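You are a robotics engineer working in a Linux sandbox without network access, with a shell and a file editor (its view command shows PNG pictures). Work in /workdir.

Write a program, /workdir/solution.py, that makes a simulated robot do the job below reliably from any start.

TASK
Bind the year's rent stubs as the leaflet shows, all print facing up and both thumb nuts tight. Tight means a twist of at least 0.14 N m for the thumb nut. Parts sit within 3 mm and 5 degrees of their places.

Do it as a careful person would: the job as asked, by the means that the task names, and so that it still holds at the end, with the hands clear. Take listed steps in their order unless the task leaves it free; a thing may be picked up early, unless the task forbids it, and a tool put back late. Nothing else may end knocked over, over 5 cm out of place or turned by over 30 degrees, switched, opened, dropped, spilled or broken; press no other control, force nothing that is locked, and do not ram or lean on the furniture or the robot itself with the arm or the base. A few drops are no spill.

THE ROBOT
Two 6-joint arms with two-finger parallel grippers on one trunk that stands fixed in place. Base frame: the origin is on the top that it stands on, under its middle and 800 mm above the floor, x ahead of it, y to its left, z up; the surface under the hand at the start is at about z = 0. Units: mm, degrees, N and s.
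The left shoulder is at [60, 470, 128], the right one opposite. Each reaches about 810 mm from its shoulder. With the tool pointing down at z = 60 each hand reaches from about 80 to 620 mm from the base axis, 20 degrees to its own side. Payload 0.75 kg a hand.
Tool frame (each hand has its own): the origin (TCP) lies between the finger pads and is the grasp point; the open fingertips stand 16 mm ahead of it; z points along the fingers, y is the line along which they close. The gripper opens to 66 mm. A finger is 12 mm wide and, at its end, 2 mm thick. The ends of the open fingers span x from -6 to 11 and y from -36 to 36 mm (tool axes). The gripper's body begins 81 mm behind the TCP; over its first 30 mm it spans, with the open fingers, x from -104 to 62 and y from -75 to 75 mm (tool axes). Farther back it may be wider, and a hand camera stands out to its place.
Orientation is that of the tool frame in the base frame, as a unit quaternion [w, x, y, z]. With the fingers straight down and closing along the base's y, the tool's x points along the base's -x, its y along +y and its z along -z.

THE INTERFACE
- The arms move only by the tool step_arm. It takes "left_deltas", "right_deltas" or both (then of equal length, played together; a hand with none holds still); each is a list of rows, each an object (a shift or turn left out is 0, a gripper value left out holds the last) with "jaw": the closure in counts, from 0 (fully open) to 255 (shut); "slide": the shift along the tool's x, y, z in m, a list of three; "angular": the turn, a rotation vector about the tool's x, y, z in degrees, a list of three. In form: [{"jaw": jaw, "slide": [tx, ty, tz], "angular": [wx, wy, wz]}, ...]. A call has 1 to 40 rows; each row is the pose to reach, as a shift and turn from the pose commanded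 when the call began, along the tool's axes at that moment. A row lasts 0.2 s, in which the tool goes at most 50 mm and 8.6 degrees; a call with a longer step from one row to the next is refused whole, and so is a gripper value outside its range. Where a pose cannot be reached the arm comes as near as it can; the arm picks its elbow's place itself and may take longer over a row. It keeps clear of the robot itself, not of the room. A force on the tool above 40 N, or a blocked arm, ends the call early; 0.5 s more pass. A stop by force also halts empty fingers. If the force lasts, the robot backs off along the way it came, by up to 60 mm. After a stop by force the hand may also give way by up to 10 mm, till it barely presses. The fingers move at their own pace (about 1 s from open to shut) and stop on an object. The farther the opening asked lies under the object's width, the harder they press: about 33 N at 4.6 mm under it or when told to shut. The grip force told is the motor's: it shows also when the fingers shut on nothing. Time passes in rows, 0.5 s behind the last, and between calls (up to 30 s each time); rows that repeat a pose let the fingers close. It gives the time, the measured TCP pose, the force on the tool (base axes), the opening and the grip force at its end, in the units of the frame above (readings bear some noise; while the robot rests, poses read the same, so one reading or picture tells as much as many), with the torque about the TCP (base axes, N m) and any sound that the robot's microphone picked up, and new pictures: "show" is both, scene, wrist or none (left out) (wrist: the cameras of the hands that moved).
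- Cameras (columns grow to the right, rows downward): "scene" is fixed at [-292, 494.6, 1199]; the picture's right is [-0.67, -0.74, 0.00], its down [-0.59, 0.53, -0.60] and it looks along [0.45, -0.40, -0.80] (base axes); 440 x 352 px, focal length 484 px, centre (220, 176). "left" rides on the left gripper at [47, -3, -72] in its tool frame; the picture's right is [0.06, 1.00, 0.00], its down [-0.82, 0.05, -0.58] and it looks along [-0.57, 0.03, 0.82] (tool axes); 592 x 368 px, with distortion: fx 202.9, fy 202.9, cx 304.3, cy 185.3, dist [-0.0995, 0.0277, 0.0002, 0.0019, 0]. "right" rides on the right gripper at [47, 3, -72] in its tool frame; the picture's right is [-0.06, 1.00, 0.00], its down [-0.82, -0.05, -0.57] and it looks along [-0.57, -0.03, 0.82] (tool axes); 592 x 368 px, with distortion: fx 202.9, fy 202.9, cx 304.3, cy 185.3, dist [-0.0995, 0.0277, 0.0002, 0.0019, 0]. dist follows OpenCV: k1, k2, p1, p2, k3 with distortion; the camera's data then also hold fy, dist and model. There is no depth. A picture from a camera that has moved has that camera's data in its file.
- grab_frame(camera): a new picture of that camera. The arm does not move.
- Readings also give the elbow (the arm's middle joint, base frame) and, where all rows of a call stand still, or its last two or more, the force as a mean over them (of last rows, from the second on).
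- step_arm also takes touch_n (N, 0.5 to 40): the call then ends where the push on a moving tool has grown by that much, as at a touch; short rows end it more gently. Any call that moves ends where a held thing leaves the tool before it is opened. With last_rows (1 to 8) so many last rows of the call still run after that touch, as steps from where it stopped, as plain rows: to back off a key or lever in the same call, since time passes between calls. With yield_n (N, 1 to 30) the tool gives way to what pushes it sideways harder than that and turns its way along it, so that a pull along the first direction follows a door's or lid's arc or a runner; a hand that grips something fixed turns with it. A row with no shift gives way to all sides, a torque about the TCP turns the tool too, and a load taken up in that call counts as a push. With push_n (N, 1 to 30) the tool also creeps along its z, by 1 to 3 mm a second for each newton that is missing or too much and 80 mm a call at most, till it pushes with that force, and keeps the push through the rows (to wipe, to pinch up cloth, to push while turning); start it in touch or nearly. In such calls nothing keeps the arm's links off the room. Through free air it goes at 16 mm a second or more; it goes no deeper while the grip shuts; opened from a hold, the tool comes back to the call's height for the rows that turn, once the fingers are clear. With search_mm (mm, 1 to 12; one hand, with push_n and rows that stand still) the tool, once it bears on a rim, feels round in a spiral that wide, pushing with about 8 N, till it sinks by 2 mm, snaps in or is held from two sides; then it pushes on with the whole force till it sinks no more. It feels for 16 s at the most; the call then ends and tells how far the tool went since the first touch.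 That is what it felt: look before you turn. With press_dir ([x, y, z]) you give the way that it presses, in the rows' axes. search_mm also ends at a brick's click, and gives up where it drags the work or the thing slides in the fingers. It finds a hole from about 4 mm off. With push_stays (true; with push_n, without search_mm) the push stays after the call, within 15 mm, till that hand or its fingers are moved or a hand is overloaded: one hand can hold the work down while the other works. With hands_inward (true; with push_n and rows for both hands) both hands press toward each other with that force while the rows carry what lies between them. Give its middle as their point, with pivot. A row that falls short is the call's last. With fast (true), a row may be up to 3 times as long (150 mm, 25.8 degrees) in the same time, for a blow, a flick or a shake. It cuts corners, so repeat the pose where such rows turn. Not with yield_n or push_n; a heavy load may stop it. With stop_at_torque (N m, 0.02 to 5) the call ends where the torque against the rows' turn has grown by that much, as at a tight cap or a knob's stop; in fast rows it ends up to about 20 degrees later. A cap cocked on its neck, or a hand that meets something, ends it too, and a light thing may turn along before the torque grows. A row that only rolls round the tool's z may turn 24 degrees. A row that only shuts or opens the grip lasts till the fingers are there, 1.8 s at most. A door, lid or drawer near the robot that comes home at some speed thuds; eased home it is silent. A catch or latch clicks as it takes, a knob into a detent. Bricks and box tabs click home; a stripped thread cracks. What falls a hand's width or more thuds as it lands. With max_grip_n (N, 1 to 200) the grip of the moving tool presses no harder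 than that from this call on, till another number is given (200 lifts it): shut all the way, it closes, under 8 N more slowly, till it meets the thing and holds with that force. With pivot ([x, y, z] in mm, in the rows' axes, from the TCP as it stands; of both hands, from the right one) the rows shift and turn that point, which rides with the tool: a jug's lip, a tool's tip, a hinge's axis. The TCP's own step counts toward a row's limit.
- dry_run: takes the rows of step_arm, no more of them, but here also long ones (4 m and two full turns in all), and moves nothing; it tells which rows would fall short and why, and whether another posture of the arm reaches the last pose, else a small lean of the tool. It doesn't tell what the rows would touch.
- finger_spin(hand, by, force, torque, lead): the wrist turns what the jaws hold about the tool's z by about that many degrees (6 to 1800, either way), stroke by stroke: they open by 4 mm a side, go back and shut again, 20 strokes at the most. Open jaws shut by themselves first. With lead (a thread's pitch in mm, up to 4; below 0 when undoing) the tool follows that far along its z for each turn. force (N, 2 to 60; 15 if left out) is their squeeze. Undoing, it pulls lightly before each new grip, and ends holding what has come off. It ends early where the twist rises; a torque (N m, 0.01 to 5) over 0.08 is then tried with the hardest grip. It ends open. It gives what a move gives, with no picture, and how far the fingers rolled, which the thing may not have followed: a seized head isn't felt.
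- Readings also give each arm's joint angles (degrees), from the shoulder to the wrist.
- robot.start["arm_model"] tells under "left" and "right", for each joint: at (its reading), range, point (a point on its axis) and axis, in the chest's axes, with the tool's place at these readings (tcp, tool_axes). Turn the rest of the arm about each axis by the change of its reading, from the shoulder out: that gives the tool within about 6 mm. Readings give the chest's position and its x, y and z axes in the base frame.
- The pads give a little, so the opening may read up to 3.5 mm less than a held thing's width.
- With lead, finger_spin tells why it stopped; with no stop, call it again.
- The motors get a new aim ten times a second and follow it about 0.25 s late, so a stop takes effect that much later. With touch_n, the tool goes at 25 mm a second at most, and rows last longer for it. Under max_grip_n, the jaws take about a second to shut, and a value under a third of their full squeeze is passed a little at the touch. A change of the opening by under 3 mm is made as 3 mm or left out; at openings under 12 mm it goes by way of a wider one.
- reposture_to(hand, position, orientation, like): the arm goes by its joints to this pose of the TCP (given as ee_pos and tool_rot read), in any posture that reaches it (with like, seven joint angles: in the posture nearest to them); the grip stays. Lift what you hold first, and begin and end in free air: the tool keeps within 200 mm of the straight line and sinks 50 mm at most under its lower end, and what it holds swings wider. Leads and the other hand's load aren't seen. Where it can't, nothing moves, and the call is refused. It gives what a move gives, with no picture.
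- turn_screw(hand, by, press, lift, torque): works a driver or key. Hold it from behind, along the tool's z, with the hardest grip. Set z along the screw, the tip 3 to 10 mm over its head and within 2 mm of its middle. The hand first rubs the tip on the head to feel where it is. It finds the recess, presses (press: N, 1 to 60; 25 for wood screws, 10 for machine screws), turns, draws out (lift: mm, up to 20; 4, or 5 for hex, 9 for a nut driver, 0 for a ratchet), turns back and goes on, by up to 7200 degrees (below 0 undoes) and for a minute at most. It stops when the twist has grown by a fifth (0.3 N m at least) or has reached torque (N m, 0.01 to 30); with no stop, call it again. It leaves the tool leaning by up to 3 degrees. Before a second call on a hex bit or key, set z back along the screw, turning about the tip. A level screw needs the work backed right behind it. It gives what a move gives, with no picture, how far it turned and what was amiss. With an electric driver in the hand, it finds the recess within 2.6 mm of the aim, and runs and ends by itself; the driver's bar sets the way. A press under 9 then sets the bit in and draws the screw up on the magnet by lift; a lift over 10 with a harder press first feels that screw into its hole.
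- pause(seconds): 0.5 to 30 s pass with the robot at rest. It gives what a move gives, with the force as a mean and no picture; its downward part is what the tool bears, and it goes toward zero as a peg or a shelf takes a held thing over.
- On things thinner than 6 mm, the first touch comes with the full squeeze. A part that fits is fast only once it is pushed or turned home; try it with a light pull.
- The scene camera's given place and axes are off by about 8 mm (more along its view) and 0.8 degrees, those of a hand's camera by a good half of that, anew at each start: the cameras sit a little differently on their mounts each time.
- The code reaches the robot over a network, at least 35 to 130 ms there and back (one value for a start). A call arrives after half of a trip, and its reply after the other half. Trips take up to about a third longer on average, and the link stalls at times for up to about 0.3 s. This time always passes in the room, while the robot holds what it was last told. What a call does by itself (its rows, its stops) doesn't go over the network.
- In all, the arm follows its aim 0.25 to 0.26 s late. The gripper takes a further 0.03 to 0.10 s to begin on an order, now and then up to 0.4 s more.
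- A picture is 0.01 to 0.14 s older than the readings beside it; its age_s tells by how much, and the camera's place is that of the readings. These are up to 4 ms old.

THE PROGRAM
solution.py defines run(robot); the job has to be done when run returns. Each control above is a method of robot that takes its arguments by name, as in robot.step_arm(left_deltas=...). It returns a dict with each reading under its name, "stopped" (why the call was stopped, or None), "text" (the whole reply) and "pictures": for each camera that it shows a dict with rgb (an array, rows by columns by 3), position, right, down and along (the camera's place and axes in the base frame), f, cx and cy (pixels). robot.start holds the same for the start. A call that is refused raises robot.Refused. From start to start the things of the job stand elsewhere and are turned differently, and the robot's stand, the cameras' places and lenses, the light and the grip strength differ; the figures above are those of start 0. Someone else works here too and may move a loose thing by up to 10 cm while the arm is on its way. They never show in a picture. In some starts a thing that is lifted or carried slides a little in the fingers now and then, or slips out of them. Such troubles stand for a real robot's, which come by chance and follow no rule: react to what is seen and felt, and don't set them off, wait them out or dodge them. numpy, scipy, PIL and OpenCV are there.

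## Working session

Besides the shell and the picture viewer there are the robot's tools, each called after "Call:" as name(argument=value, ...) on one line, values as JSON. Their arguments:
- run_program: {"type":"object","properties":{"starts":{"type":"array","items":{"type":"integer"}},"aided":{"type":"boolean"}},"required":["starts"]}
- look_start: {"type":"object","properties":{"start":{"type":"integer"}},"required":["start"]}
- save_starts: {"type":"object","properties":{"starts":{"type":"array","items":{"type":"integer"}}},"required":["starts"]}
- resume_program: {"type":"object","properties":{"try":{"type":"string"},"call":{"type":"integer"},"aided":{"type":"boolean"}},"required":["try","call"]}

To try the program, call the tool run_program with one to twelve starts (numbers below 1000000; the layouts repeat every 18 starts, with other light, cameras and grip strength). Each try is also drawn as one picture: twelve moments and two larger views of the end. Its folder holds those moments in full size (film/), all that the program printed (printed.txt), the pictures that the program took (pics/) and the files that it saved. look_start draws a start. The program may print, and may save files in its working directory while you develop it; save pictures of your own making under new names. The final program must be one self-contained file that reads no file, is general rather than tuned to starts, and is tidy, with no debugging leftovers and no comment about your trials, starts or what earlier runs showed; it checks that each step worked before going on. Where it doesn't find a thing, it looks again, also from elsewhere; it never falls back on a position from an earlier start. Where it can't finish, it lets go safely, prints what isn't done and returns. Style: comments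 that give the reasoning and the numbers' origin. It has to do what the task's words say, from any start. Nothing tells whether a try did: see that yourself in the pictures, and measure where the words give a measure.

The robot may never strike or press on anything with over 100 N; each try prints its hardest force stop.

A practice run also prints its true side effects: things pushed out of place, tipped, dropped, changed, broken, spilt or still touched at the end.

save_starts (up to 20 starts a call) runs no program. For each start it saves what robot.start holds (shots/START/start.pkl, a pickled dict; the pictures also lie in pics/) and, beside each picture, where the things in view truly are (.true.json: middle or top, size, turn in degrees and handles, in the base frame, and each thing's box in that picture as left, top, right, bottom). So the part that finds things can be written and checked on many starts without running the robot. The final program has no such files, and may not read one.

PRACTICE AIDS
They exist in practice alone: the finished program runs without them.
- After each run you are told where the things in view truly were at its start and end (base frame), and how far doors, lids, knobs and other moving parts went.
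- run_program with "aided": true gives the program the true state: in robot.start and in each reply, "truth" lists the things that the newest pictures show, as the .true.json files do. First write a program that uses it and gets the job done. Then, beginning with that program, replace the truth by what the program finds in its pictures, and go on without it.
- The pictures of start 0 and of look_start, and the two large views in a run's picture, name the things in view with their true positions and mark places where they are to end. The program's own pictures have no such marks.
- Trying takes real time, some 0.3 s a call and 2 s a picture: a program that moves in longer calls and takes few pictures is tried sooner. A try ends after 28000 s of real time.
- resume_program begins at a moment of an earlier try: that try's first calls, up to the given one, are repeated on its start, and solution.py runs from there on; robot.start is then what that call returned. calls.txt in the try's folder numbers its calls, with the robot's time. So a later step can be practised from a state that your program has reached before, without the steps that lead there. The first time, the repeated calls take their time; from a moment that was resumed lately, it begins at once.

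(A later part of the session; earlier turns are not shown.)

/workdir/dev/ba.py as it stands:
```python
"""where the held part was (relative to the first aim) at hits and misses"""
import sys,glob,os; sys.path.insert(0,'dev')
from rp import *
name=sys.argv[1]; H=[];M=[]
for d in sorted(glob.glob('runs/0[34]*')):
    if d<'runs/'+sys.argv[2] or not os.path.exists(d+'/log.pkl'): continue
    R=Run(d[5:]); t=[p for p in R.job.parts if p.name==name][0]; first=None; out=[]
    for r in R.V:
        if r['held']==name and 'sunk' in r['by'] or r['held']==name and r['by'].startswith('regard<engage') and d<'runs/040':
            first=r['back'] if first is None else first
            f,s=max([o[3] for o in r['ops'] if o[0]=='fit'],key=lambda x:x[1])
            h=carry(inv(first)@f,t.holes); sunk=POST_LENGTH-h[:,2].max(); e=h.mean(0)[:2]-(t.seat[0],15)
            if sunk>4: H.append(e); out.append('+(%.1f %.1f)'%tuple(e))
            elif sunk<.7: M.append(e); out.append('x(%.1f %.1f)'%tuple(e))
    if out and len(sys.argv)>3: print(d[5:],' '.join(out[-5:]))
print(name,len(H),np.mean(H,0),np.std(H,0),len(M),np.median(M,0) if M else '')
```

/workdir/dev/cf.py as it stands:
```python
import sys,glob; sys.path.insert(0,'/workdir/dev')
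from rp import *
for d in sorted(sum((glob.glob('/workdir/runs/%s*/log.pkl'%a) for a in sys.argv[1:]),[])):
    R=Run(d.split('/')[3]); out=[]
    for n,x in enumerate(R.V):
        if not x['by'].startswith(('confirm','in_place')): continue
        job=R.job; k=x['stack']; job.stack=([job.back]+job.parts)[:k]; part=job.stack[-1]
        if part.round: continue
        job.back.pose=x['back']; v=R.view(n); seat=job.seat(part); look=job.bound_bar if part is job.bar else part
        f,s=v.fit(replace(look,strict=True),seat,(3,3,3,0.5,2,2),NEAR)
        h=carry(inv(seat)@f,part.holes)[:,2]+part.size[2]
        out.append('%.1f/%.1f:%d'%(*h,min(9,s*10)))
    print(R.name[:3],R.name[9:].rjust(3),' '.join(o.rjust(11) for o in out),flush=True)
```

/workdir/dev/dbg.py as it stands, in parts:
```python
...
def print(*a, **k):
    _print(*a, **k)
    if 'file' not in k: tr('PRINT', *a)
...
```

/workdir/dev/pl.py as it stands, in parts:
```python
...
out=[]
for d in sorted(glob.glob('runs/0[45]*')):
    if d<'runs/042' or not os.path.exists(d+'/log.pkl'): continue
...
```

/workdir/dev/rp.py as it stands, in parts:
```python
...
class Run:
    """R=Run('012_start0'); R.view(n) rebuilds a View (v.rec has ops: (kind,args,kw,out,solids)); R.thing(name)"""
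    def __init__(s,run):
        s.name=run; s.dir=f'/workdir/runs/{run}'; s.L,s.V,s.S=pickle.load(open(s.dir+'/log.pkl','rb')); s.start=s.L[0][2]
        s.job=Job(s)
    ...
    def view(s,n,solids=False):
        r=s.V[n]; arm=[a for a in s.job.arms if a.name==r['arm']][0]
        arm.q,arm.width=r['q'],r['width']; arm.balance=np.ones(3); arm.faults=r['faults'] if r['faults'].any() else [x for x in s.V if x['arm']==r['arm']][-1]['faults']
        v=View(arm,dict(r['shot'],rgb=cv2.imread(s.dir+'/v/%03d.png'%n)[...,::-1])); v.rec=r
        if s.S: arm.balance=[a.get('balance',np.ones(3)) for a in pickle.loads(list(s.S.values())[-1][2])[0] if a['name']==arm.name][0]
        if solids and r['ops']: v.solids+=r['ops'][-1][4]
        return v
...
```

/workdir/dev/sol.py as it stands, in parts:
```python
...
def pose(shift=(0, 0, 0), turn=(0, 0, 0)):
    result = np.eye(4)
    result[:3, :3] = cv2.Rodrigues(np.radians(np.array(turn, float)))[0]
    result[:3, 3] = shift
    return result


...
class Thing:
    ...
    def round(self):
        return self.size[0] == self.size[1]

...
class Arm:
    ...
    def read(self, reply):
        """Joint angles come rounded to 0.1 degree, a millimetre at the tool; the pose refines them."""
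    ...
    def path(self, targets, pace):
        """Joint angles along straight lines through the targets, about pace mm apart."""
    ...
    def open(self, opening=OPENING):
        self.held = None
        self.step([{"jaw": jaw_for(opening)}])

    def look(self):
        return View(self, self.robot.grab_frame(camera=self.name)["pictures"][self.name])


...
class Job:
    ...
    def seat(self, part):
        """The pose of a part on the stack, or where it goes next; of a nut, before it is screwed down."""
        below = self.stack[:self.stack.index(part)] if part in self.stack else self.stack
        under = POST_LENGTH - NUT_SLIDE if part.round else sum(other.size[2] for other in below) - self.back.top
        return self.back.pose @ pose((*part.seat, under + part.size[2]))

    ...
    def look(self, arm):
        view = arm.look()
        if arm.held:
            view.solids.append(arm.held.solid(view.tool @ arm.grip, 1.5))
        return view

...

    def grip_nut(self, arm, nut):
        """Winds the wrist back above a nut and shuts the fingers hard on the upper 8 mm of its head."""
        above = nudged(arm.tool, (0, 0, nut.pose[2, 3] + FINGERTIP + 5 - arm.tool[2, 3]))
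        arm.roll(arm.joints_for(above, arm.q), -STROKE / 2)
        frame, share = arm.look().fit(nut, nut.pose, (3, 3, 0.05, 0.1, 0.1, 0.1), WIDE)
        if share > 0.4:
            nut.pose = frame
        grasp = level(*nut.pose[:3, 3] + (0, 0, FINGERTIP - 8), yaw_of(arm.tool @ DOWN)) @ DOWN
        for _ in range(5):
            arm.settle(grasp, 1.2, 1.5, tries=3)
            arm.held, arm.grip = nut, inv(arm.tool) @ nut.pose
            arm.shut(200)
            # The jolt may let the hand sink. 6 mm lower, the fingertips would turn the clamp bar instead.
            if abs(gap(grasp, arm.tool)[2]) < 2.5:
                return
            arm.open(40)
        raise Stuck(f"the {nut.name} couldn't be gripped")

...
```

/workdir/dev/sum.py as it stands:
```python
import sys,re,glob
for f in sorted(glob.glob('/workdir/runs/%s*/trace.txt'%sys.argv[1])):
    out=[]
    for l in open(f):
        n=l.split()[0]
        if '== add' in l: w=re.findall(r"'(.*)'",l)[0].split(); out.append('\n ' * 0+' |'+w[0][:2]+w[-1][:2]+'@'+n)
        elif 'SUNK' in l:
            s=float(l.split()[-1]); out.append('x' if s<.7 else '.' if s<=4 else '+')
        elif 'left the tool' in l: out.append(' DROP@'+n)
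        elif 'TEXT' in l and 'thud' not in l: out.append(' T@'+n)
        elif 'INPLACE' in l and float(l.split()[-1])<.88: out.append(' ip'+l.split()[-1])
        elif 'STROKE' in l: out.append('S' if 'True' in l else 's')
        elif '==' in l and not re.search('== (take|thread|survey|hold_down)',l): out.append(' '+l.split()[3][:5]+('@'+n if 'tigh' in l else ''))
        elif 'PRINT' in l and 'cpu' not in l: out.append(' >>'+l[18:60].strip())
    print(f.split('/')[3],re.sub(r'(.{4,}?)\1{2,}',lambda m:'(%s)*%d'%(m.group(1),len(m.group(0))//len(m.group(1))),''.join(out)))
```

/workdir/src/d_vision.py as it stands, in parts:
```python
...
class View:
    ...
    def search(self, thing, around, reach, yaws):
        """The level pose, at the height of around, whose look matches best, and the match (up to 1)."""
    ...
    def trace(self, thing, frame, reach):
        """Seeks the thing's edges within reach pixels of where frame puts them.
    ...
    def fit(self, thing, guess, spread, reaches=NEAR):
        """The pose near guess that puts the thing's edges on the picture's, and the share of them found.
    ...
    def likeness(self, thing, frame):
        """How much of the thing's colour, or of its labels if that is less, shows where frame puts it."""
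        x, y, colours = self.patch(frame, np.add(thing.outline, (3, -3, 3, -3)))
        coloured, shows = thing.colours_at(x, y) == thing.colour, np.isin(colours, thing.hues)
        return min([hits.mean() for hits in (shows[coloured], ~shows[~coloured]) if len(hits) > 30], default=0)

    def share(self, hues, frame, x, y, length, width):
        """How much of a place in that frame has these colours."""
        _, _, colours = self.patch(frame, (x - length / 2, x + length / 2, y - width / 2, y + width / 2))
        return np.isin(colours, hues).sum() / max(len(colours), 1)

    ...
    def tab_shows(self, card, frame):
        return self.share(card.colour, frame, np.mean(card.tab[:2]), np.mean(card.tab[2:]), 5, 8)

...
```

Call:
run_program(starts=[55,56,57,58,59,60,61,62])

```text
start 55: the program ran to its end; ended at 955 s after 579 calls; force stops 0; side effects: none; picture: runs/045_start55/film.png
truly, at the start (base frame, mm): binder back middle [304.0, -1.0, 37.0], turned 0.0 degrees; stub block middle [390.0, 352.0, 14.0], turned -87.0 degrees; divider middle [433.0, -292.0, 16.0], turned -85.0 degrees; stub block middle [313.0, 212.0, 14.0], turned -87.0 degrees; divider middle [339.0, -163.0, 16.0], turned -85.0 degrees; stub block middle [396.0, 216.0, 14.0], turned -87.0 degrees; divider middle [422.0, -156.0, 16.0], turned -85.0 degrees; stub block middle [300.0, 388.0, 14.0], turned -111.0 degrees; divider middle [350.0, -298.0, 16.0], turned -85.0 degrees; binder cover middle [256.0, -165.0, 17.0], turned -85.0 degrees; clamp bar middle [224.0, 345.0, 17.0], turned -87.0 degrees; thumb nut middle [228.0, 245.0, 15.0], turned -87.0 degrees; thumb nut middle [231.0, 190.0, 15.0], turned -87.0 degrees; divider board middle [344.0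, -228.0, 8.0], turned -85.0 degrees; stub board middle [310.0, 278.0, 8.0], turned -87.0 degrees; binder leaflet middle [622.0, 68.0, 268.0], turned -90.0 degrees
truly, at the end (base frame, mm): binder back middle [200.0, 17.0, 37.0], turned -90.0 degrees; stub block middle [200.0, 18.0, 11.0], turned -90.0 degrees; divider middle [201.0, 13.0, 18.0], turned -90.0 degrees; stub block middle [200.0, 17.0, 24.0], turned -90.0 degrees; divider middle [200.0, 14.0, 30.0], turned -90.0 degrees; stub block middle [201.0, 18.0, 36.0], turned -91.0 degrees; divider middle [201.0, 14.0, 42.0], turned -91.0 degrees; stub block middle [201.0, 18.0, 49.0], turned -90.0 degrees; divider middle [201.0, 13.0, 55.0], turned -90.0 degrees; binder cover middle [200.0, 18.0, 57.0], turned -91.0 degrees; clamp bar middle [216.0, 17.0, 61.0], turned -90.0 degrees; thumb nut middle [215.0, -23.0, 70.0], turned 157.0 degrees; thumb nut middle [215.0, 57.0, 70.0], turned 153.0 degrees; stub board middle [308.0, 279.0, 8.0], turned -87.0 degrees; divider board middle [344.0, -228.0, 8.0], turned -85.0 degrees; receipt pad middle [294.0, -536.0, 3.0], turned -84.0 degrees
truly, parts that move: postage label printer print button slides from 0 (shut) to 2 (open) mm: -0 at the start, -0 to -0 on the way, -0 at the end; top left bench drawer slides from 0 (shut) to 450 (open) mm: 0 at the start, 0 to 0 on the way, 0 at the end; punch waste drawer slides from 0 (shut) to 120 (open) mm: 0 at the start, 0 to 0 on the way, 0 at the end; label roll lid turns from 0 (shut) to 100 (open) degrees: -0 at the start, -0 to -0 on the way, -0 at the end
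The stubs are bound and both thumb nuts are tight.
cpu 52

start 56: the program ran to its end; ended at 959 s after 614 calls; force stops 0; side effects: none; picture: runs/045_start56/film.png
truly, at the start (base frame, mm): binder back middle [242.0, 22.0, 37.0], turned -21.0 degrees; stub block middle [371.0, 331.0, 14.0], turned -91.0 degrees; divider middle [322.0, -321.0, 16.0], turned -98.0 degrees; stub block middle [286.0, 196.0, 14.0], turned -91.0 degrees; divider middle [259.0, -174.0, 16.0], turned -98.0 degrees; stub block middle [369.0, 195.0, 14.0], turned -91.0 degrees; divider middle [341.0, -186.0, 16.0], turned -98.0 degrees; stub block middle [288.0, 332.0, 14.0], turned -91.0 degrees; divider middle [240.0, -309.0, 16.0], turned -98.0 degrees; binder cover middle [177.0, -158.0, 17.0], turned -98.0 degrees; clamp bar middle [205.0, 333.0, 17.0], turned -91.0 degrees; thumb nut middle [230.0, 235.0, 15.0], turned 99.0 degrees; thumb nut middle [209.0, 170.0, 15.0], turned 115.0 degrees; stub board middle [287.0, 262.0, 8.0], turned -91.0 degrees; divider board middle [250.0, -239.0, 8.0], turned -98.0 degrees; binder leaflet middle [571.0, 37.0, 268.0], turned -88.0 degrees
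truly, at the end (base frame, mm): binder back middle [197.0, 19.0, 37.0], turned -95.0 degrees; stub block middle [197.0, 19.0, 11.0], turned -95.0 degrees; divider middle [196.0, 14.0, 18.0], turned -95.0 degrees; stub block middle [198.0, 19.0, 24.0], turned -95.0 degrees; divider middle [197.0, 15.0, 30.0], turned -95.0 degrees; stub block middle [197.0, 19.0, 36.0], turned -95.0 degrees; divider middle [197.0, 14.0, 42.0], turned -95.0 degrees; stub block middle [198.0, 18.0, 49.0], turned -95.0 degrees; divider middle [197.0, 15.0, 55.0], turned -95.0 degrees; binder cover middle [197.0, 19.0, 57.0], turned -95.0 degrees; clamp bar middle [212.0, 17.0, 61.0], turned -94.0 degrees; thumb nut middle [208.0, -22.0, 70.0], turned -2.0 degrees; thumb nut middle [215.0, 57.0, 70.0], turned 83.0 degrees; stub board middle [286.0, 262.0, 8.0], turned -91.0 degrees; divider board middle [250.0, -239.0, 8.0], turned -98.0 degrees; receipt pad middle [223.0, -550.0, 3.0], turned -88.0 degrees
truly, parts that move: punch waste drawer slides from 0 (shut) to 120 (open) mm: 0 at the start, 0 to 0 on the way, 0 at the end; top left bench drawer slides from 0 (shut) to 450 (open) mm: 0 at the start, 0 to 0 on the way, 0 at the end; postage label printer print button slides from 0 (shut) to 2 (open) mm: -0 at the start, -0 to -0 on the way, -0 at the end
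The stubs are bound and both thumb nuts are tight.
cpu 40

start 57: the program ran to its end; ended at 912 s after 575 calls; force stops 0; side effects: none; picture: runs/045_start57/film.png
truly, at the start (base frame, mm): binder back middle [265.0, 52.0, 37.0], turned 5.0 degrees; stub block middle [347.0, 363.0, 14.0], turned -84.0 degrees; divider middle [404.0, -258.0, 16.0], turned -79.0 degrees; stub block middle [280.0, 218.0, 14.0], turned -84.0 degrees; divider middle [296.0, -140.0, 16.0], turned -79.0 degrees; stub block middle [362.0, 228.0, 14.0], turned -84.0 degrees; divider middle [378.0, -124.0, 16.0], turned -79.0 degrees; stub block middle [264.0, 354.0, 14.0], turned -84.0 degrees; divider middle [322.0, -274.0, 16.0], turned -79.0 degrees; binder cover middle [214.0, -152.0, 17.0], turned -79.0 degrees; clamp bar middle [182.0, 344.0, 17.0], turned -84.0 degrees; thumb nut middle [193.0, 245.0, 15.0], turned -84.0 degrees; thumb nut middle [220.0, 179.0, 15.0], turned 3.0 degrees; divider board middle [309.0, -204.0, 8.0], turned -79.0 degrees; stub board middle [272.0, 284.0, 8.0], turned -84.0 degrees; binder leaflet middle [603.0, 101.0, 268.0], turned -85.0 degrees
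truly, at the end (base frame, mm): binder back middle [201.0, 27.0, 37.0], turned -87.0 degrees; stub block middle [200.0, 27.0, 11.0], turned -87.0 degrees; divider middle [201.0, 22.0, 17.0], turned -87.0 degrees; stub block middle [201.0, 28.0, 24.0], turned -87.0 degrees; divider middle [201.0, 22.0, 30.0], turned -87.0 degrees; stub block middle [201.0, 27.0, 36.0], turned -88.0 degrees; divider middle [201.0, 23.0, 42.0], turned -87.0 degrees; stub block middle [201.0, 28.0, 49.0], turned -88.0 degrees; divider middle [202.0, 24.0, 55.0], turned -87.0 degrees; binder cover middle [201.0, 27.0, 57.0], turned -88.0 degrees; clamp bar middle [216.0, 28.0, 61.0], turned -88.0 degrees; thumb nut middle [214.0, 68.0, 70.0], turned 159.0 degrees; thumb nut middle [218.0, -12.0, 70.0], turned -132.0 degrees; stub board middle [272.0, 284.0, 8.0], turned -84.0 degrees; divider board middle [309.0, -204.0, 8.0], turned -79.0 degrees; receipt pad middle [311.0, -530.0, 3.0], turned -81.0 degrees
truly, parts that move: punch waste drawer slides from 0 (shut) to 120 (open) mm: 0 at the start, 0 to 0 on the way, 0 at the end; top left bench drawer slides from 0 (shut) to 450 (open) mm: 0 at the start, 0 to 0 on the way, 0 at the end; postage label printer print button slides from 0 (shut) to 2 (open) mm: -0 at the start, -0 to -0 on the way, -0 at the end
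The stubs are bound and both thumb nuts are tight.
cpu 36

start 58: the program ran to its end; ended at 1033 s after 622 calls; force stops 0; side effects: none; picture: runs/045_start58/film.png
truly, at the start (base frame, mm): binder back middle [268.0, 31.0, 37.0], turned 122.0 degrees; stub block middle [370.0, 341.0, 14.0], turned -87.0 degrees; divider middle [401.0, -276.0, 16.0], turned -81.0 degrees; stub block middle [293.0, 201.0, 14.0], turned -87.0 degrees; divider middle [298.0, -154.0, 16.0], turned -81.0 degrees; stub block middle [376.0, 205.0, 14.0], turned -87.0 degrees; divider middle [380.0, -141.0, 16.0], turned -81.0 degrees; stub block middle [261.0, 387.0, 14.0], turned 84.0 degrees; divider middle [319.0, -289.0, 16.0], turned -81.0 degrees; binder cover middle [215.0, -163.0, 17.0], turned -81.0 degrees; clamp bar middle [204.0, 334.0, 17.0], turned -87.0 degrees; thumb nut middle [208.0, 234.0, 15.0], turned -87.0 degrees; thumb nut middle [211.0, 179.0, 15.0], turned -87.0 degrees; stub board middle [290.0, 267.0, 8.0], turned -87.0 degrees; binder leaflet middle [618.0, 66.0, 268.0], turned -87.0 degrees; divider board middle [308.0, -219.0, 8.0], turned -81.0 degrees
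truly, at the end (base frame, mm): binder back middle [202.0, 15.0, 37.0], turned -85.0 degrees; stub block middle [203.0, 15.0, 11.0], turned -85.0 degrees; divider middle [202.0, 9.0, 18.0], turned -85.0 degrees; stub block middle [202.0, 15.0, 24.0], turned -84.0 degrees; divider middle [203.0, 9.0, 30.0], turned -84.0 degrees; stub block middle [203.0, 15.0, 36.0], turned -85.0 degrees; divider middle [203.0, 11.0, 42.0], turned -85.0 degrees; stub block middle [202.0, 15.0, 49.0], turned -85.0 degrees; divider middle [203.0, 11.0, 55.0], turned -85.0 degrees; binder cover middle [203.0, 15.0, 57.0], turned -85.0 degrees; clamp bar middle [218.0, 17.0, 61.0], turned -85.0 degrees; thumb nut middle [221.0, -24.0, 70.0], turned -143.0 degrees; thumb nut middle [214.0, 56.0, 70.0], turned 145.0 degrees; stub board middle [290.0, 267.0, 8.0], turned -87.0 degrees; divider board middle [308.0, -219.0, 8.0], turned -81.0 degrees; receipt pad middle [274.0, -547.0, 3.0], turned -84.0 degrees
truly, parts that move: postage label printer print button slides from 0 (shut) to 2 (open) mm: -0 at the start, -0 to -0 on the way, -0 at the end; punch waste drawer slides from 0 (shut) to 120 (open) mm: 0 at the start, 0 to 0 on the way, 0 at the end
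The stubs are bound and both thumb nuts are tight.
cpu 39

start 59: the program ran to its end; ended at 1000 s after 613 calls; force stops 0; side effects: none; picture: runs/045_start59/film.png
truly, at the start (base frame, mm): binder back middle [281.0, 8.0, 37.0], turned 154.0 degrees; stub block middle [380.0, 331.0, 14.0], turned -88.0 degrees; divider middle [416.0, -287.0, 16.0], turned -82.0 degrees; stub block middle [301.0, 193.0, 14.0], turned -88.0 degrees; divider middle [315.0, -164.0, 16.0], turned -82.0 degrees; stub block middle [384.0, 195.0, 14.0], turned -88.0 degrees; divider middle [397.0, -152.0, 16.0], turned -82.0 degrees; stub block middle [294.0, 374.0, 14.0], turned -68.0 degrees; divider middle [333.0, -299.0, 16.0], turned -82.0 degrees; binder cover middle [232.0, -171.0, 17.0], turned -82.0 degrees; clamp bar middle [214.0, 326.0, 17.0], turned -88.0 degrees; thumb nut middle [217.0, 226.0, 15.0], turned -88.0 degrees; thumb nut middle [224.0, 184.0, 15.0], turned 56.0 degrees; divider board middle [324.0, -229.0, 8.0], turned -82.0 degrees; stub board middle [299.0, 259.0, 8.0], turned -88.0 degrees; binder leaflet middle [626.0, 45.0, 268.0], turned -92.0 degrees
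truly, at the end (base frame, mm): binder back middle [194.0, 7.0, 37.0], turned -89.0 degrees; stub block middle [193.0, 6.0, 11.0], turned -89.0 degrees; divider middle [194.0, 2.0, 17.0], turned -89.0 degrees; stub block middle [194.0, 6.0, 24.0], turned -89.0 degrees; divider middle [194.0, 3.0, 30.0], turned -89.0 degrees; stub block middle [195.0, 6.0, 36.0], turned -89.0 degrees; divider middle [194.0, 2.0, 42.0], turned -89.0 degrees; stub block middle [194.0, 6.0, 49.0], turned -89.0 degrees; divider middle [195.0, 2.0, 55.0], turned -89.0 degrees; binder cover middle [195.0, 6.0, 57.0], turned -89.0 degrees; clamp bar middle [209.0, 7.0, 61.0], turned -89.0 degrees; thumb nut middle [208.0, 47.0, 69.0], turned 110.0 degrees; thumb nut middle [210.0, -33.0, 70.0], turned -44.0 degrees; stub board middle [299.0, 259.0, 8.0], turned -88.0 degrees; divider board middle [324.0, -229.0, 8.0], turned -82.0 degrees; receipt pad middle [272.0, -555.0, 3.0], turned -85.0 degrees
truly, parts that move: postage label printer print button slides from 0 (shut) to 2 (open) mm: -0 at the start, -0 to -0 on the way, -0 at the end; punch waste drawer slides from 0 (shut) to 120 (open) mm: 0 at the start, 0 to 0 on the way, 0 at the end; top left bench drawer slides from 0 (shut) to 450 (open) mm: 0 at the start, 0 to 0 on the way, 0 at the end; label roll lid turns from 0 (shut) to 100 (open) degrees: -0 at the start, -0 to -0 on the way, -0 at the end; calculator one key slides from 0 (shut) to 2 (open) mm: -0 at the start, -0 to -0 on the way, -0 at the end
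The stubs are bound and both thumb nuts are tight.
cpu 37

start 60: the program ran to its end; ended at 975 s after 603 calls; force stops 0; side effects: none; picture: runs/045_start60/film.png
truly, at the start (base frame, mm): binder back middle [276.0, 47.0, 37.0], turned -30.0 degrees; stub block middle [397.0, 349.0, 14.0], turned -92.0 degrees; divider middle [346.0, -292.0, 16.0], turned -94.0 degrees; stub block middle [308.0, 216.0, 14.0], turned -92.0 degrees; divider middle [273.0, -151.0, 16.0], turned -94.0 degrees; stub block middle [391.0, 213.0, 14.0], turned -92.0 degrees; divider middle [356.0, -157.0, 16.0], turned -94.0 degrees; stub block middle [314.0, 352.0, 14.0], turned -92.0 degrees; divider middle [263.0, -286.0, 16.0], turned -94.0 degrees; binder cover middle [191.0, -140.0, 17.0], turned -94.0 degrees; clamp bar middle [231.0, 356.0, 17.0], turned -92.0 degrees; thumb nut middle [249.0, 274.0, 15.0], turned -12.0 degrees; thumb nut middle [254.0, 204.0, 15.0], turned 43.0 degrees; divider board middle [268.0, -216.0, 8.0], turned -94.0 degrees; binder leaflet middle [623.0, 36.0, 268.0], turned -91.0 degrees; leaflet riser middle [604.0, 37.0, 68.0], turned -91.0 degrees
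truly, at the end (base frame, mm): binder back middle [200.0, 36.0, 37.0], turned -100.0 degrees; stub block middle [200.0, 35.0, 11.0], turned -100.0 degrees; divider middle [198.0, 31.0, 18.0], turned -100.0 degrees; stub block middle [199.0, 36.0, 24.0], turned -100.0 degrees; divider middle [199.0, 31.0, 30.0], turned -100.0 degrees; stub block middle [200.0, 35.0, 36.0], turned -100.0 degrees; divider middle [200.0, 31.0, 42.0], turned -100.0 degrees; stub block middle [200.0, 37.0, 49.0], turned -100.0 degrees; divider middle [200.0, 31.0, 55.0], turned -100.0 degrees; binder cover middle [201.0, 35.0, 57.0], turned -100.0 degrees; clamp bar middle [215.0, 33.0, 61.0], turned -100.0 degrees; thumb nut middle [208.0, -6.0, 70.0], turned -95.0 degrees; thumb nut middle [221.0, 73.0, 70.0], turned -55.0 degrees; stub board middle [310.0, 282.0, 8.0], turned -92.0 degrees; divider board middle [268.0, -216.0, 8.0], turned -94.0 degrees; receipt pad middle [227.0, -528.0, 3.0], turned -89.0 degrees
truly, parts that move: postage label printer print button slides from 0 (shut) to 2 (open) mm: -0 at the start, -0 to -0 on the way, -0 at the end; punch waste drawer slides from 0 (shut) to 120 (open) mm: 0 at the start, 0 to 0 on the way, 0 at the end
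The stubs are bound and both thumb nuts are tight.
cpu 36

start 61: the program ran to its end; ended at 869 s after 556 calls; force stops 0; side effects: none; picture: runs/045_start61/film.png
truly, at the start (base frame, mm): binder back middle [273.0, -45.0, 37.0], turned 150.0 degrees; stub block middle [388.0, 295.0, 14.0], turned -90.0 degrees; divider middle [367.0, -361.0, 16.0], turned -90.0 degrees; stub block middle [305.0, 159.0, 14.0], turned -90.0 degrees; divider middle [284.0, -225.0, 16.0], turned -90.0 degrees; stub block middle [388.0, 159.0, 14.0], turned -90.0 degrees; divider middle [367.0, -225.0, 16.0], turned -90.0 degrees; stub block middle [305.0, 295.0, 14.0], turned -90.0 degrees; divider middle [284.0, -361.0, 16.0], turned -90.0 degrees; binder cover middle [201.0, -220.0, 17.0], turned -90.0 degrees; clamp bar middle [222.0, 295.0, 17.0], turned -90.0 degrees; thumb nut middle [222.0, 195.0, 15.0], turned -90.0 degrees; thumb nut middle [222.0, 140.0, 15.0], turned -90.0 degrees; stub board middle [305.0, 225.0, 8.0], turned -90.0 degrees; divider board middle [284.0, -290.0, 8.0], turned -90.0 degrees; binder leaflet middle [625.0, -16.0, 268.0], turned -93.0 degrees
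truly, at the end (base frame, mm): binder back middle [197.0, -29.0, 37.0], turned -94.0 degrees; stub block middle [197.0, -29.0, 11.0], turned -93.0 degrees; divider middle [197.0, -34.0, 18.0], turned -94.0 degrees; stub block middle [198.0, -30.0, 24.0], turned -94.0 degrees; divider middle [197.0, -34.0, 30.0], turned -94.0 degrees; stub block middle [198.0, -30.0, 36.0], turned -93.0 degrees; divider middle [196.0, -34.0, 42.0], turned -94.0 degrees; stub block middle [198.0, -29.0, 49.0], turned -93.0 degrees; divider middle [197.0, -34.0, 55.0], turned -94.0 degrees; binder cover middle [198.0, -29.0, 57.0], turned -93.0 degrees; clamp bar middle [212.0, -29.0, 61.0], turned -93.0 degrees; thumb nut middle [215.0, 10.0, 70.0], turned 163.0 degrees; thumb nut middle [210.0, -70.0, 70.0], turned 174.0 degrees; divider board middle [284.0, -290.0, 8.0], turned -90.0 degrees; stub board middle [305.0, 225.0, 8.0], turned -90.0 degrees; receipt pad middle [254.0, -588.0, 3.0], turned -87.0 degrees
truly, parts that move: postage label printer print button slides from 0 (shut) to 2 (open) mm: -0 at the start, -0 to -0 on the way, -0 at the end; punch waste drawer slides from 0 (shut) to 120 (open) mm: 0 at the start, 0 to 0 on the way, 0 at the end
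The stubs are bound and both thumb nuts are tight.
cpu 36

start 62: the program ran to its end; ended at 1051 s after 653 calls; force stops 0; side effects: none; picture: runs/045_start62/film.png
truly, at the start (base frame, mm): binder back middle [232.0, -30.0, 37.0], turned -159.0 degrees; stub block middle [273.0, 318.0, 14.0], turned -76.0 degrees; divider middle [426.0, -304.0, 16.0], turned -68.0 degrees; stub block middle [227.0, 166.0, 14.0], turned -76.0 degrees; divider middle [299.0, -208.0, 16.0], turned -68.0 degrees; stub block middle [307.0, 187.0, 14.0], turned -76.0 degrees; divider middle [376.0, -177.0, 16.0], turned -68.0 degrees; stub block middle [193.0, 298.0, 14.0], turned -76.0 degrees; divider middle [349.0, -335.0, 16.0], turned -68.0 degrees; binder cover middle [220.0, -235.0, 17.0], turned -68.0 degrees; clamp bar middle [112.0, 277.0, 17.0], turned -76.0 degrees; thumb nut middle [137.0, 180.0, 15.0], turned -76.0 degrees; thumb nut middle [151.0, 127.0, 15.0], turned -76.0 degrees; binder leaflet middle [547.0, 85.0, 268.0], turned -74.0 degrees; leaflet riser middle [529.0, 80.0, 68.0], turned -74.0 degrees; divider board middle [323.0, -269.0, 8.0], turned -68.0 degrees
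truly, at the end (base frame, mm): binder back middle [196.0, -34.0, 37.0], turned -76.0 degrees; stub block middle [195.0, -33.0, 11.0], turned -76.0 degrees; divider middle [196.0, -39.0, 17.0], turned -76.0 degrees; stub block middle [196.0, -34.0, 24.0], turned -76.0 degrees; divider middle [197.0, -38.0, 30.0], turned -75.0 degrees; stub block middle [196.0, -33.0, 36.0], turned -77.0 degrees; divider middle [197.0, -38.0, 42.0], turned -76.0 degrees; stub block middle [196.0, -33.0, 49.0], turned -77.0 degrees; divider middle [197.0, -39.0, 55.0], turned -76.0 degrees; binder cover middle [197.0, -34.0, 57.0], turned -76.0 degrees; clamp bar middle [211.0, -30.0, 60.0], turned -77.0 degrees; thumb nut middle [201.0, 9.0, 69.0], turned 147.0 degrees; thumb nut middle [220.0, -69.0, 70.0], turned 172.0 degrees; stub board middle [210.0, 230.0, 8.0], turned -76.0 degrees; divider board middle [323.0, -269.0, 8.0], turned -68.0 degrees; punch waste drawer middle [384.0, 503.0, 12.0], slid to 0.0 (shut 0.0, open 120.0)
truly, parts that move: punch waste drawer slides from 0 (shut) to 120 (open) mm: 0 at the start, 0 to 0 on the way, 0 at the end; postage label printer print button slides from 0 (shut) to 2 (open) mm: -0 at the start, -0 to -0 on the way, -0 at the end
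The stubs are bound and both thumb nuts are tight.
cpu 35
```

```bash
cd /workdir; cp -r src /tmp/src_045; python dev/sum.py 045 | sed 's/fetch sight sight//; s/>>The stubs.*//'
```

```text
045_start55   |pibl@67 shift.+ |pidi@101+ |yebl@125.+ |yedi@150.+ |grbl@173. |grdi@195 draw_ shift.+ |blbl@233 find.+ |bldi@264.+ |coco@288.+ |clba@310 findx.+ |rinu@345 find.+ |lenu@368 find.+ tight@394ssssssS tight@475sssssssS tight@559S 
045_start56   |pibl@67 shift.+ |pidi@103+ |yebl@126.+ |yedi@153.+ |grbl@176 draw_ shift+ |grdi@213+ |blbl@237+ |bldi@259+ |coco@281+ |clba@301 find+ |rinu@325 find+ |lenu@346 find DROP@358 find( right)*4.+ tight@427ssssssS tight@511sssssssS tight@596S 
045_start57   |pibl@67 shift+ |pidi@101+ |yebl@127.+ |yedi@156+ |grbl@177+ |grdi@199+ |blbl@220+ |bldi@244.+ |coco@267x.+ rub1 |clba@306 find+ |rinu@333 find.+ |lenu@357 find.+ tight@380sssssssS tight@465ssssssS tight@555S 
045_start58   |pibl@67 shift.+ |pidi@101+ |yebl@125 DROP@136 ip0 find+ |yedi@173x.+ |grbl@205 DROP@214 find shift.+ |grdi@253+ |blbl@276xxx.+ |bldi@320.+ |coco@342.+ |clba@366 find.+ |rinu@392 find.+ |lenu@417 find.+ tight@440ssssssS tight@518sssssssS tight@602 
045_start59   |pibl@67( shift)*3.+ |pidi@120.+ |yebl@147.+ |yedi@175.+ |grbl@201.+ |grdi@226.+ |blbl@250+ |bldi@278.+ |coco@301.+ rub1 |clba@332 find.+ |rinu@361 findx.+ |lenu@391 findx.+ tight@422sssssssS tight@505sssssssS tight@592S 
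045_start60   |pibl@67 shift.+ |pidi@105.+ |yebl@133.+ |yedi@160.+ |grbl@185+ |grdi@208.+ |blbl@232x. |bldi@263x+ |coco@293+ rub1 rub1 |clba@329 find.+ |rinu@357 findx.+ |lenu@390 find.+ tight@415ssssssS tight@496ssssssS tight@581S 
045_start61   |pibl@67 shift+ |pidi@100.+ |yebl@125.+ |yedi@157 DROP@166 find.+ |grbl@195.+ |grdi@223+ |blbl@243.+ |bldi@270+ |coco@290.+ |clba@312 find.+ |rinu@338 find+ |lenu@360 find.+ tight@384ssssssS tight@459ssssssS tight@536S 
045_start62   |pibl@67 shiftx.+ |pidi@115+ |yebl@139x+ |yedi@172xxx.+ |grbl@222 draw_ shiftx.+ |grdi@268x+ |blbl@295.+ |bldi@320.+ |coco@342x. |clba@372 find.+ |rinu@408 find.+ |lenu@433 find.+ tight@458sssssssS tight@543sssssssS tight@635S 
```

```bash
cd /workdir && cat > dev/ts.py <<'E'
import glob,re,sys
for f in sorted(glob.glob('runs/%s*/trace.txt'%sys.argv[1])):
    T=open(f).read().split('== tighten')[1:]
    if len(T)<3: continue
    fr=[float(re.findall(r'fric (\S+)',t)[-1]) if 'fric' in t else 0 for t in T]
    def seq(t,f,n):
        o=[]
        for l in t.split('\n'):
            m=re.search(r'roll (\S+) -> \S+ twist (\S+)',l)
            if m: o.append('|' if m.group(1)=='-165' else '%d'%round(100*(float(m.group(2))-f)))
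            elif 'hold_down' in l: o.append('H')
        return ' '.join(o[-n:])
    g=re.findall(r'shut \S+ (\S+)',T[0])[-1]
    print(f[14:16],g,' R:',seq(T[0],fr[0],7),' L:',seq(T[1],fr[1],7),' R2:',seq(T[2],fr[0],30))
E
python dev/ts.py 045; python dev/ts.py 044; python dev/cf.py 045_start60 045_start57 044_start43 043_start37 | sed 's/  */ /g'; for n in "pink stub block" "yellow stub block" "yellow divider" "green stub block" "green divider" cover; do python dev/ba.py "$n" 045_start62 v | grep start; done
```

```text
55 31.1  R: 0 | 4 13 20 11 18  L: 5 9 15 | 12 18 20  R2: H | 12 22 22
56 22.7  R: | 4 8 16 18 18 20  L: 3 7 11 | 19 16 22  R2: H | 15 21
57 33.1  R: 10 10 15 18 | 15 23  L: | 0 10 14 11 20 18  R2: H | 19 23
58 22.0  R: 0 1 | 3 9 17 22  L: 9 11 16 | 16 18 27  R2: H | 13 22
59 23.5  R: 8 14 14 18 18 | 19  L: 15 | 15 18 18 15 26  R2: H | 11 17 18 22
60 33.2  R: -3 3 | 1 8 17 20  L: | 1 7 13 15 20 20  R2: H | 16 22
61 25.9  R: | 7 5 9 15 19 18  L: | 1 10 18 13 17 20  R2: H | 20 24
62 32.8  R: 5 14 18 17 15 | 20  L: 8 10 | 17 16 18 18  R2: H | 18 19
43 32.8  R: 10 15 12 18 15 16 19  L: 3 10 12 | 15 17 21  R2: H | 17 18
45 27.0  R: 20 12 -11 14 | 16 20  L: H | 10 17 18 16 23  R2: H | 12 16 17
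46 32.3  R: 1 | 4 9 17 17 21  L: 7 2 13 15 14 18 18  R2: H | 11 23 18
47 23.4  R: | 4 11 10 17 11 19  L: 6 8 7 11 | 18 21  R2: H | -16 18 15 20
49 33.3  R: 10 14 12 14 21 | 23  L: -2 | 0 8 13 16 22  R2: H | 14 19 26
50 33.4  R: | 4 12 10 15 19 19  L: | -2 4 13 21 | 18  R2: H | 19 18
52 33.0  R: 1 1 14 15 | 19 20  L: 0 10 19 17 | 17 25  R2: H | 19 21
54 32.8  R: 7 13 16 14 16 15 22  L: -1 -3 5 14 | 17 20  R2: H | 19 22
043 37 -0.2/0.5:9 2.2/3.1:9 -0.7/0.3:9 0.8/-0.2:9 0.1/0.3:9 0.2/1.0:9 -0.1/0.4:9 0.5/0.1:9 8.1/2.8:9 7.1/1.2:6 1.2/1.5:9 0.9/1.4:9
044 43 -0.4/0.2:9 0.2/-0.4:9 -0.5/0.3:9 1.3/-0.1:9 0.2/0.5:9 1.1/0.7:9 0.7/1.0:9 1.5/0.9:9 8.3/4.2:7 4.6/1.3:7 1.7/2.8:9 0.3/1.9:9
045 57 -2.0/0.1:9 0.3/0.5:9 0.0/0.2:8 1.2/0.9:9 -0.8/0.2:9 0.7/0.4:9 -0.4/0.3:8 0.6/2.1:9 2.1/7.7:9 -0.7/0.3:8 0.5/0.6:9
045 60 -2.0/-0.1:8 1.3/1.4:9 -1.1/0.2:9 1.7/2.1:9 -0.5/0.3:9 1.5/0.7:9 0.0/0.5:8 1.2/1.9:9 2.1/3.8:8 4.5/1.5:8 1.5/3.3:9 0.6/1.5:9
045_start62 x(1.4 0.1) +(-0.8 -0.8)
045_start62 x(0.8 -0.4) +(-1.4 -0.7)
045_start62 x(-0.1 1.0) x(1.2 0.5) x(1.2 0.3) +(-0.7 0.2)
045_start62 x(1.1 0.4) +(0.5 0.4)
045_start62 x(0.2 0.7) +(0.8 0.3)
045_start62 x(-0.6 1.3) +(0.7 0.1)
```

```bash
cd /workdir && cat > dev/audit.py <<'E'
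import sys,glob,os,re; sys.path.insert(0,'dev')
from rp import *
from collections import defaultdict
A=defaultdict(list)
for d in sorted(glob.glob('runs/0[45]*')):
    if d<'runs/'+sys.argv[1] or not os.path.exists(d+'/log.pkl'): continue
    R=Run(d[5:]); tag=d[6:8]+'_'+d[14:]; j=R.job
    def put(k,x,n=''): A[k].append((round(float(x),2),tag+':'+str(n)))
    lf=[o[3][1] for r in R.V for o in r['ops'] if o[0]=='search' and o[1][0]=='leaflet' and o[1][2]==120]; put('riser>0.4',max(lf))
    for r in R.V:
        for o in r['ops']:
            if o[0]=='search' and o[1][0]=='leaflet' and o[1][2]==40: put('riser end>0.4',o[3][1],r['n'])
            if o[0]=='search' and o[1][0]=='cover' and o[1][2]==36: put('cover match>.15',o[3][1],r['n'])
            if o[0]=='fit' and o[1][0]=='label': put('label>.6',o[3][1],r['n'])
        F=[o for o in r['ops'] if o[0]=='fit']; S=[o for o in r['ops'] if o[0]=='search']
        if r['by'].startswith(('take','locate','look<draw')) and F and F[0][1][0]!='label':
            k=F[0][1][0].split()[-1]; put('spot share>.5 '+k,max(o[3][1] for o in F),r['n']); put('spot match>.4 '+k,max(o[3][1] for o in S),r['n'])
        if r['by'].startswith('regard'): put('regard>.4 '+r['held'].split()[-1],max(o[3][1] for o in F[:2]),r['n'])
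        if r['by'].startswith('grip_nut'): put('gripnut>.4',F[0][3][1],r['n'])
    last={}
    for r in R.V:
        if r['by'].startswith('confirm'): last[r['stack']]=r
    for k,r in last.items():
        j.stack=([j.back]+j.parts)[:k]; j.back.pose=r['back']; part=j.stack[-1]; look=j.bound_bar if part is j.bar else part; v=R.view(r['n']); seat=j.seat(part); kk=part.name.split()[-1]
        put('like>.75 '+kk,max(v.likeness(look,seat@pose((*s,0))) for s in product((0,-2,2),repeat=2)),r['n'])
        put('-overhang>-.4 '+kk,-max(v.share((look.colour,*look.mirrors),seat,x,-look.size[1]/2-8,12,4) for x in (-49,49)),r['n'])
        if part.tab: put('tab>.5',v.tab_shows(part,seat),r['n'])
        if not part.round: put('flat share>.6 '+kk,v.fit(replace(look,strict=True),seat,(3,3,3,.5,2,2))[1],r['n'])
    L=open(d+'/trace.txt').read().split('\n')
    for i,l in enumerate(L):
        m=re.search(r'move \w \[.* (1[56])\.\] err \[(.*)\] F \[.*, (\S+)\] w 0',l)
        if m: put('hold push>6',m.group(3),l.split()[0]); put('-hold dz>-4',-abs(float(m.group(2).split()[2])-6),l.split()[0])
        m=re.search(r'shut (\S+) ',l)
        if m:
            w=float(m.group(1)); ref=min((5,14,21.8,52),key=lambda x:abs(x-w)); put('width>-4 (-3 post) %d'%ref,w-ref,l.split()[0]); put('-width>-2',ref-w,l.split()[0])
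for k in sorted(A): a=sorted(A[k]); print('%-24s n%4d med %5.2f |'%(k,len(a),a[len(a)//2][0]),' '.join('%.2f(%s)'%x for x in a[:3]))
E
python dev/audit.py 042
```

```text
-hold dz>-4              n  99 med -0.80 | -2.63(42_36:445) -2.54(44_46:478) -2.38(42_48:454)
-overhang>-.4 bar        n  31 med -0.00 | -0.25(42_32:87) -0.12(42_53:86) -0.00(42_27:87)
-overhang>-.4 block      n 128 med -0.00 | -0.00(42_27:31) -0.00(42_27:43) -0.00(42_27:56)
-overhang>-.4 cover      n  31 med -0.00 | -0.00(42_27:80) -0.00(42_31:79) -0.00(42_32:79)
-overhang>-.4 divider    n 128 med -0.00 | -0.00(42_27:37) -0.00(42_27:49) -0.00(42_27:63)
-overhang>-.4 nut        n  62 med -0.00 | -0.00(42_27:100) -0.00(42_27:93) -0.00(42_31:100)
-width>-2                n1003 med  1.00 | 0.20(44_50:192) 0.30(42_27:73) 0.30(42_36:73)
cover match>.15          n 293 med  0.45 | 0.31(43_42:108) 0.32(43_42:101) 0.32(43_42:93)
flat share>.6 bar        n  31 med  0.98 | 0.90(42_32:87) 0.90(43_39:86) 0.91(44_43:88)
flat share>.6 block      n 128 med  0.95 | 0.82(44_47:45) 0.84(45_57:42) 0.85(45_60:68)
flat share>.6 cover      n  31 med  0.90 | 0.78(43_38:81) 0.81(45_58:96) 0.82(42_44:77)
flat share>.6 divider    n 128 med  0.98 | 0.92(43_29:37) 0.92(43_39:36) 0.93(42_44:71)
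gripnut>.4               n 500 med  0.98 | 0.28(43_39:128) 0.32(43_39:129) 0.36(43_39:127)
hold push>6              n  99 med 13.00 | 7.90(42_48:454) 8.00(44_46:401) 9.10(43_37:483)
label>.6                 n 293 med  1.00 | 0.85(42_44:151) 0.87(42_44:132) 0.89(43_39:125)
like>.75 bar             n  31 med  1.00 | 1.00(42_27:87) 1.00(42_31:86) 1.00(42_32:87)
like>.75 block           n 128 med  0.95 | 0.91(43_42:32) 0.93(42_44:66) 0.93(43_38:69)
like>.75 cover           n  31 med  0.92 | 0.89(42_48:76) 0.89(45_59:82) 0.89(45_62:93)
like>.75 divider         n 128 med  0.99 | 0.98(42_27:74) 0.98(42_31:73) 0.98(42_32:72)
like>.75 nut             n  62 med  0.97 | 0.93(42_32:108) 0.93(45_57:98) 0.93(45_62:119)
regard>.4 bar            n 193 med  0.84 | 0.51(45_59:86) 0.54(45_62:101) 0.59(43_42:82)
regard>.4 block          n 490 med  0.99 | 0.85(43_42:29) 0.87(45_60:29) 0.88(43_29:29)
regard>.4 cover          n 127 med  0.96 | 0.84(44_43:72) 0.85(43_38:77) 0.87(42_36:73)
regard>.4 divider        n 479 med  0.97 | 0.56(44_49:35) 0.57(43_43:79) 0.76(43_40:35)
regard>.4 nut            n 317 med  0.94 | 0.42(44_50:122) 0.46(44_50:124) 0.47(42_44:128)
riser end>0.4            n  64 med  0.90 | 0.81(45_62:2) 0.83(43_37:12) 0.84(43_41:12)
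riser>0.4                n  32 med  0.94 | 0.89(42_44:) 0.90(44_49:) 0.91(44_50:)
spot match>.4 back       n  65 med  0.93 | 0.85(42_53:21) 0.91(43_37:20) 0.91(43_40:20)
spot match>.4 bar        n  33 med  0.89 | 0.80(42_51:86) 0.85(42_32:81) 0.85(45_55:83)
spot match>.4 block      n 179 med  0.89 | 0.57(43_39:48) 0.70(45_62:59) 0.77(43_37:38)
spot match>.4 cover      n  31 med  0.90 | 0.86(45_56:71) 0.86(45_61:75) 0.86(45_62:87)
spot match>.4 divider    n 146 med  0.94 | 0.42(43_43:68) 0.67(43_43:70) 0.72(43_43:77)
spot match>.4 nut        n  66 med  0.93 | 0.82(42_53:98) 0.86(45_55:101) 0.87(45_61:96)
spot share>.5 back       n  65 med  0.97 | 0.93(43_42:20) 0.94(42_27:20) 0.94(42_44:20)
spot share>.5 bar        n  33 med  1.00 | 0.95(44_46:78) 0.96(43_39:77) 0.98(42_31:81)
spot share>.5 block      n 179 med  0.99 | 0.77(45_58:44) 0.85(45_59:29) 0.86(43_43:26)
spot share>.5 cover      n  31 med  0.99 | 0.90(42_27:75) 0.90(44_45:74) 0.93(45_60:76)
spot share>.5 divider    n 146 med  1.00 | 0.47(43_43:68) 0.55(43_43:67) 0.65(43_43:70)
spot share>.5 nut        n  66 med  1.00 | 0.99(43_29:92) 0.99(44_50:103) 1.00(42_27:89)
tab>.5                   n 128 med  1.00 | 0.67(42_44:47) 1.00(42_27:37) 1.00(42_27:49)
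width>-4 (-3 post) 14    n  33 med -0.80 | -1.10(44_49:309) -1.00(42_36:293) -1.00(42_48:301)
width>-4 (-3 post) 21    n 590 med -1.30 | -2.70(43_40:493) -2.60(42_44:625) -2.60(43_29:526)
width>-4 (-3 post) 5     n  33 med -0.70 | -1.00(44_46:52) -0.90(42_31:52) -0.80(42_36:52)
width>-4 (-3 post) 52    n 347 med -0.70 | -1.10(44_49:285) -1.00(42_27:298) -1.00(42_31:280)
```

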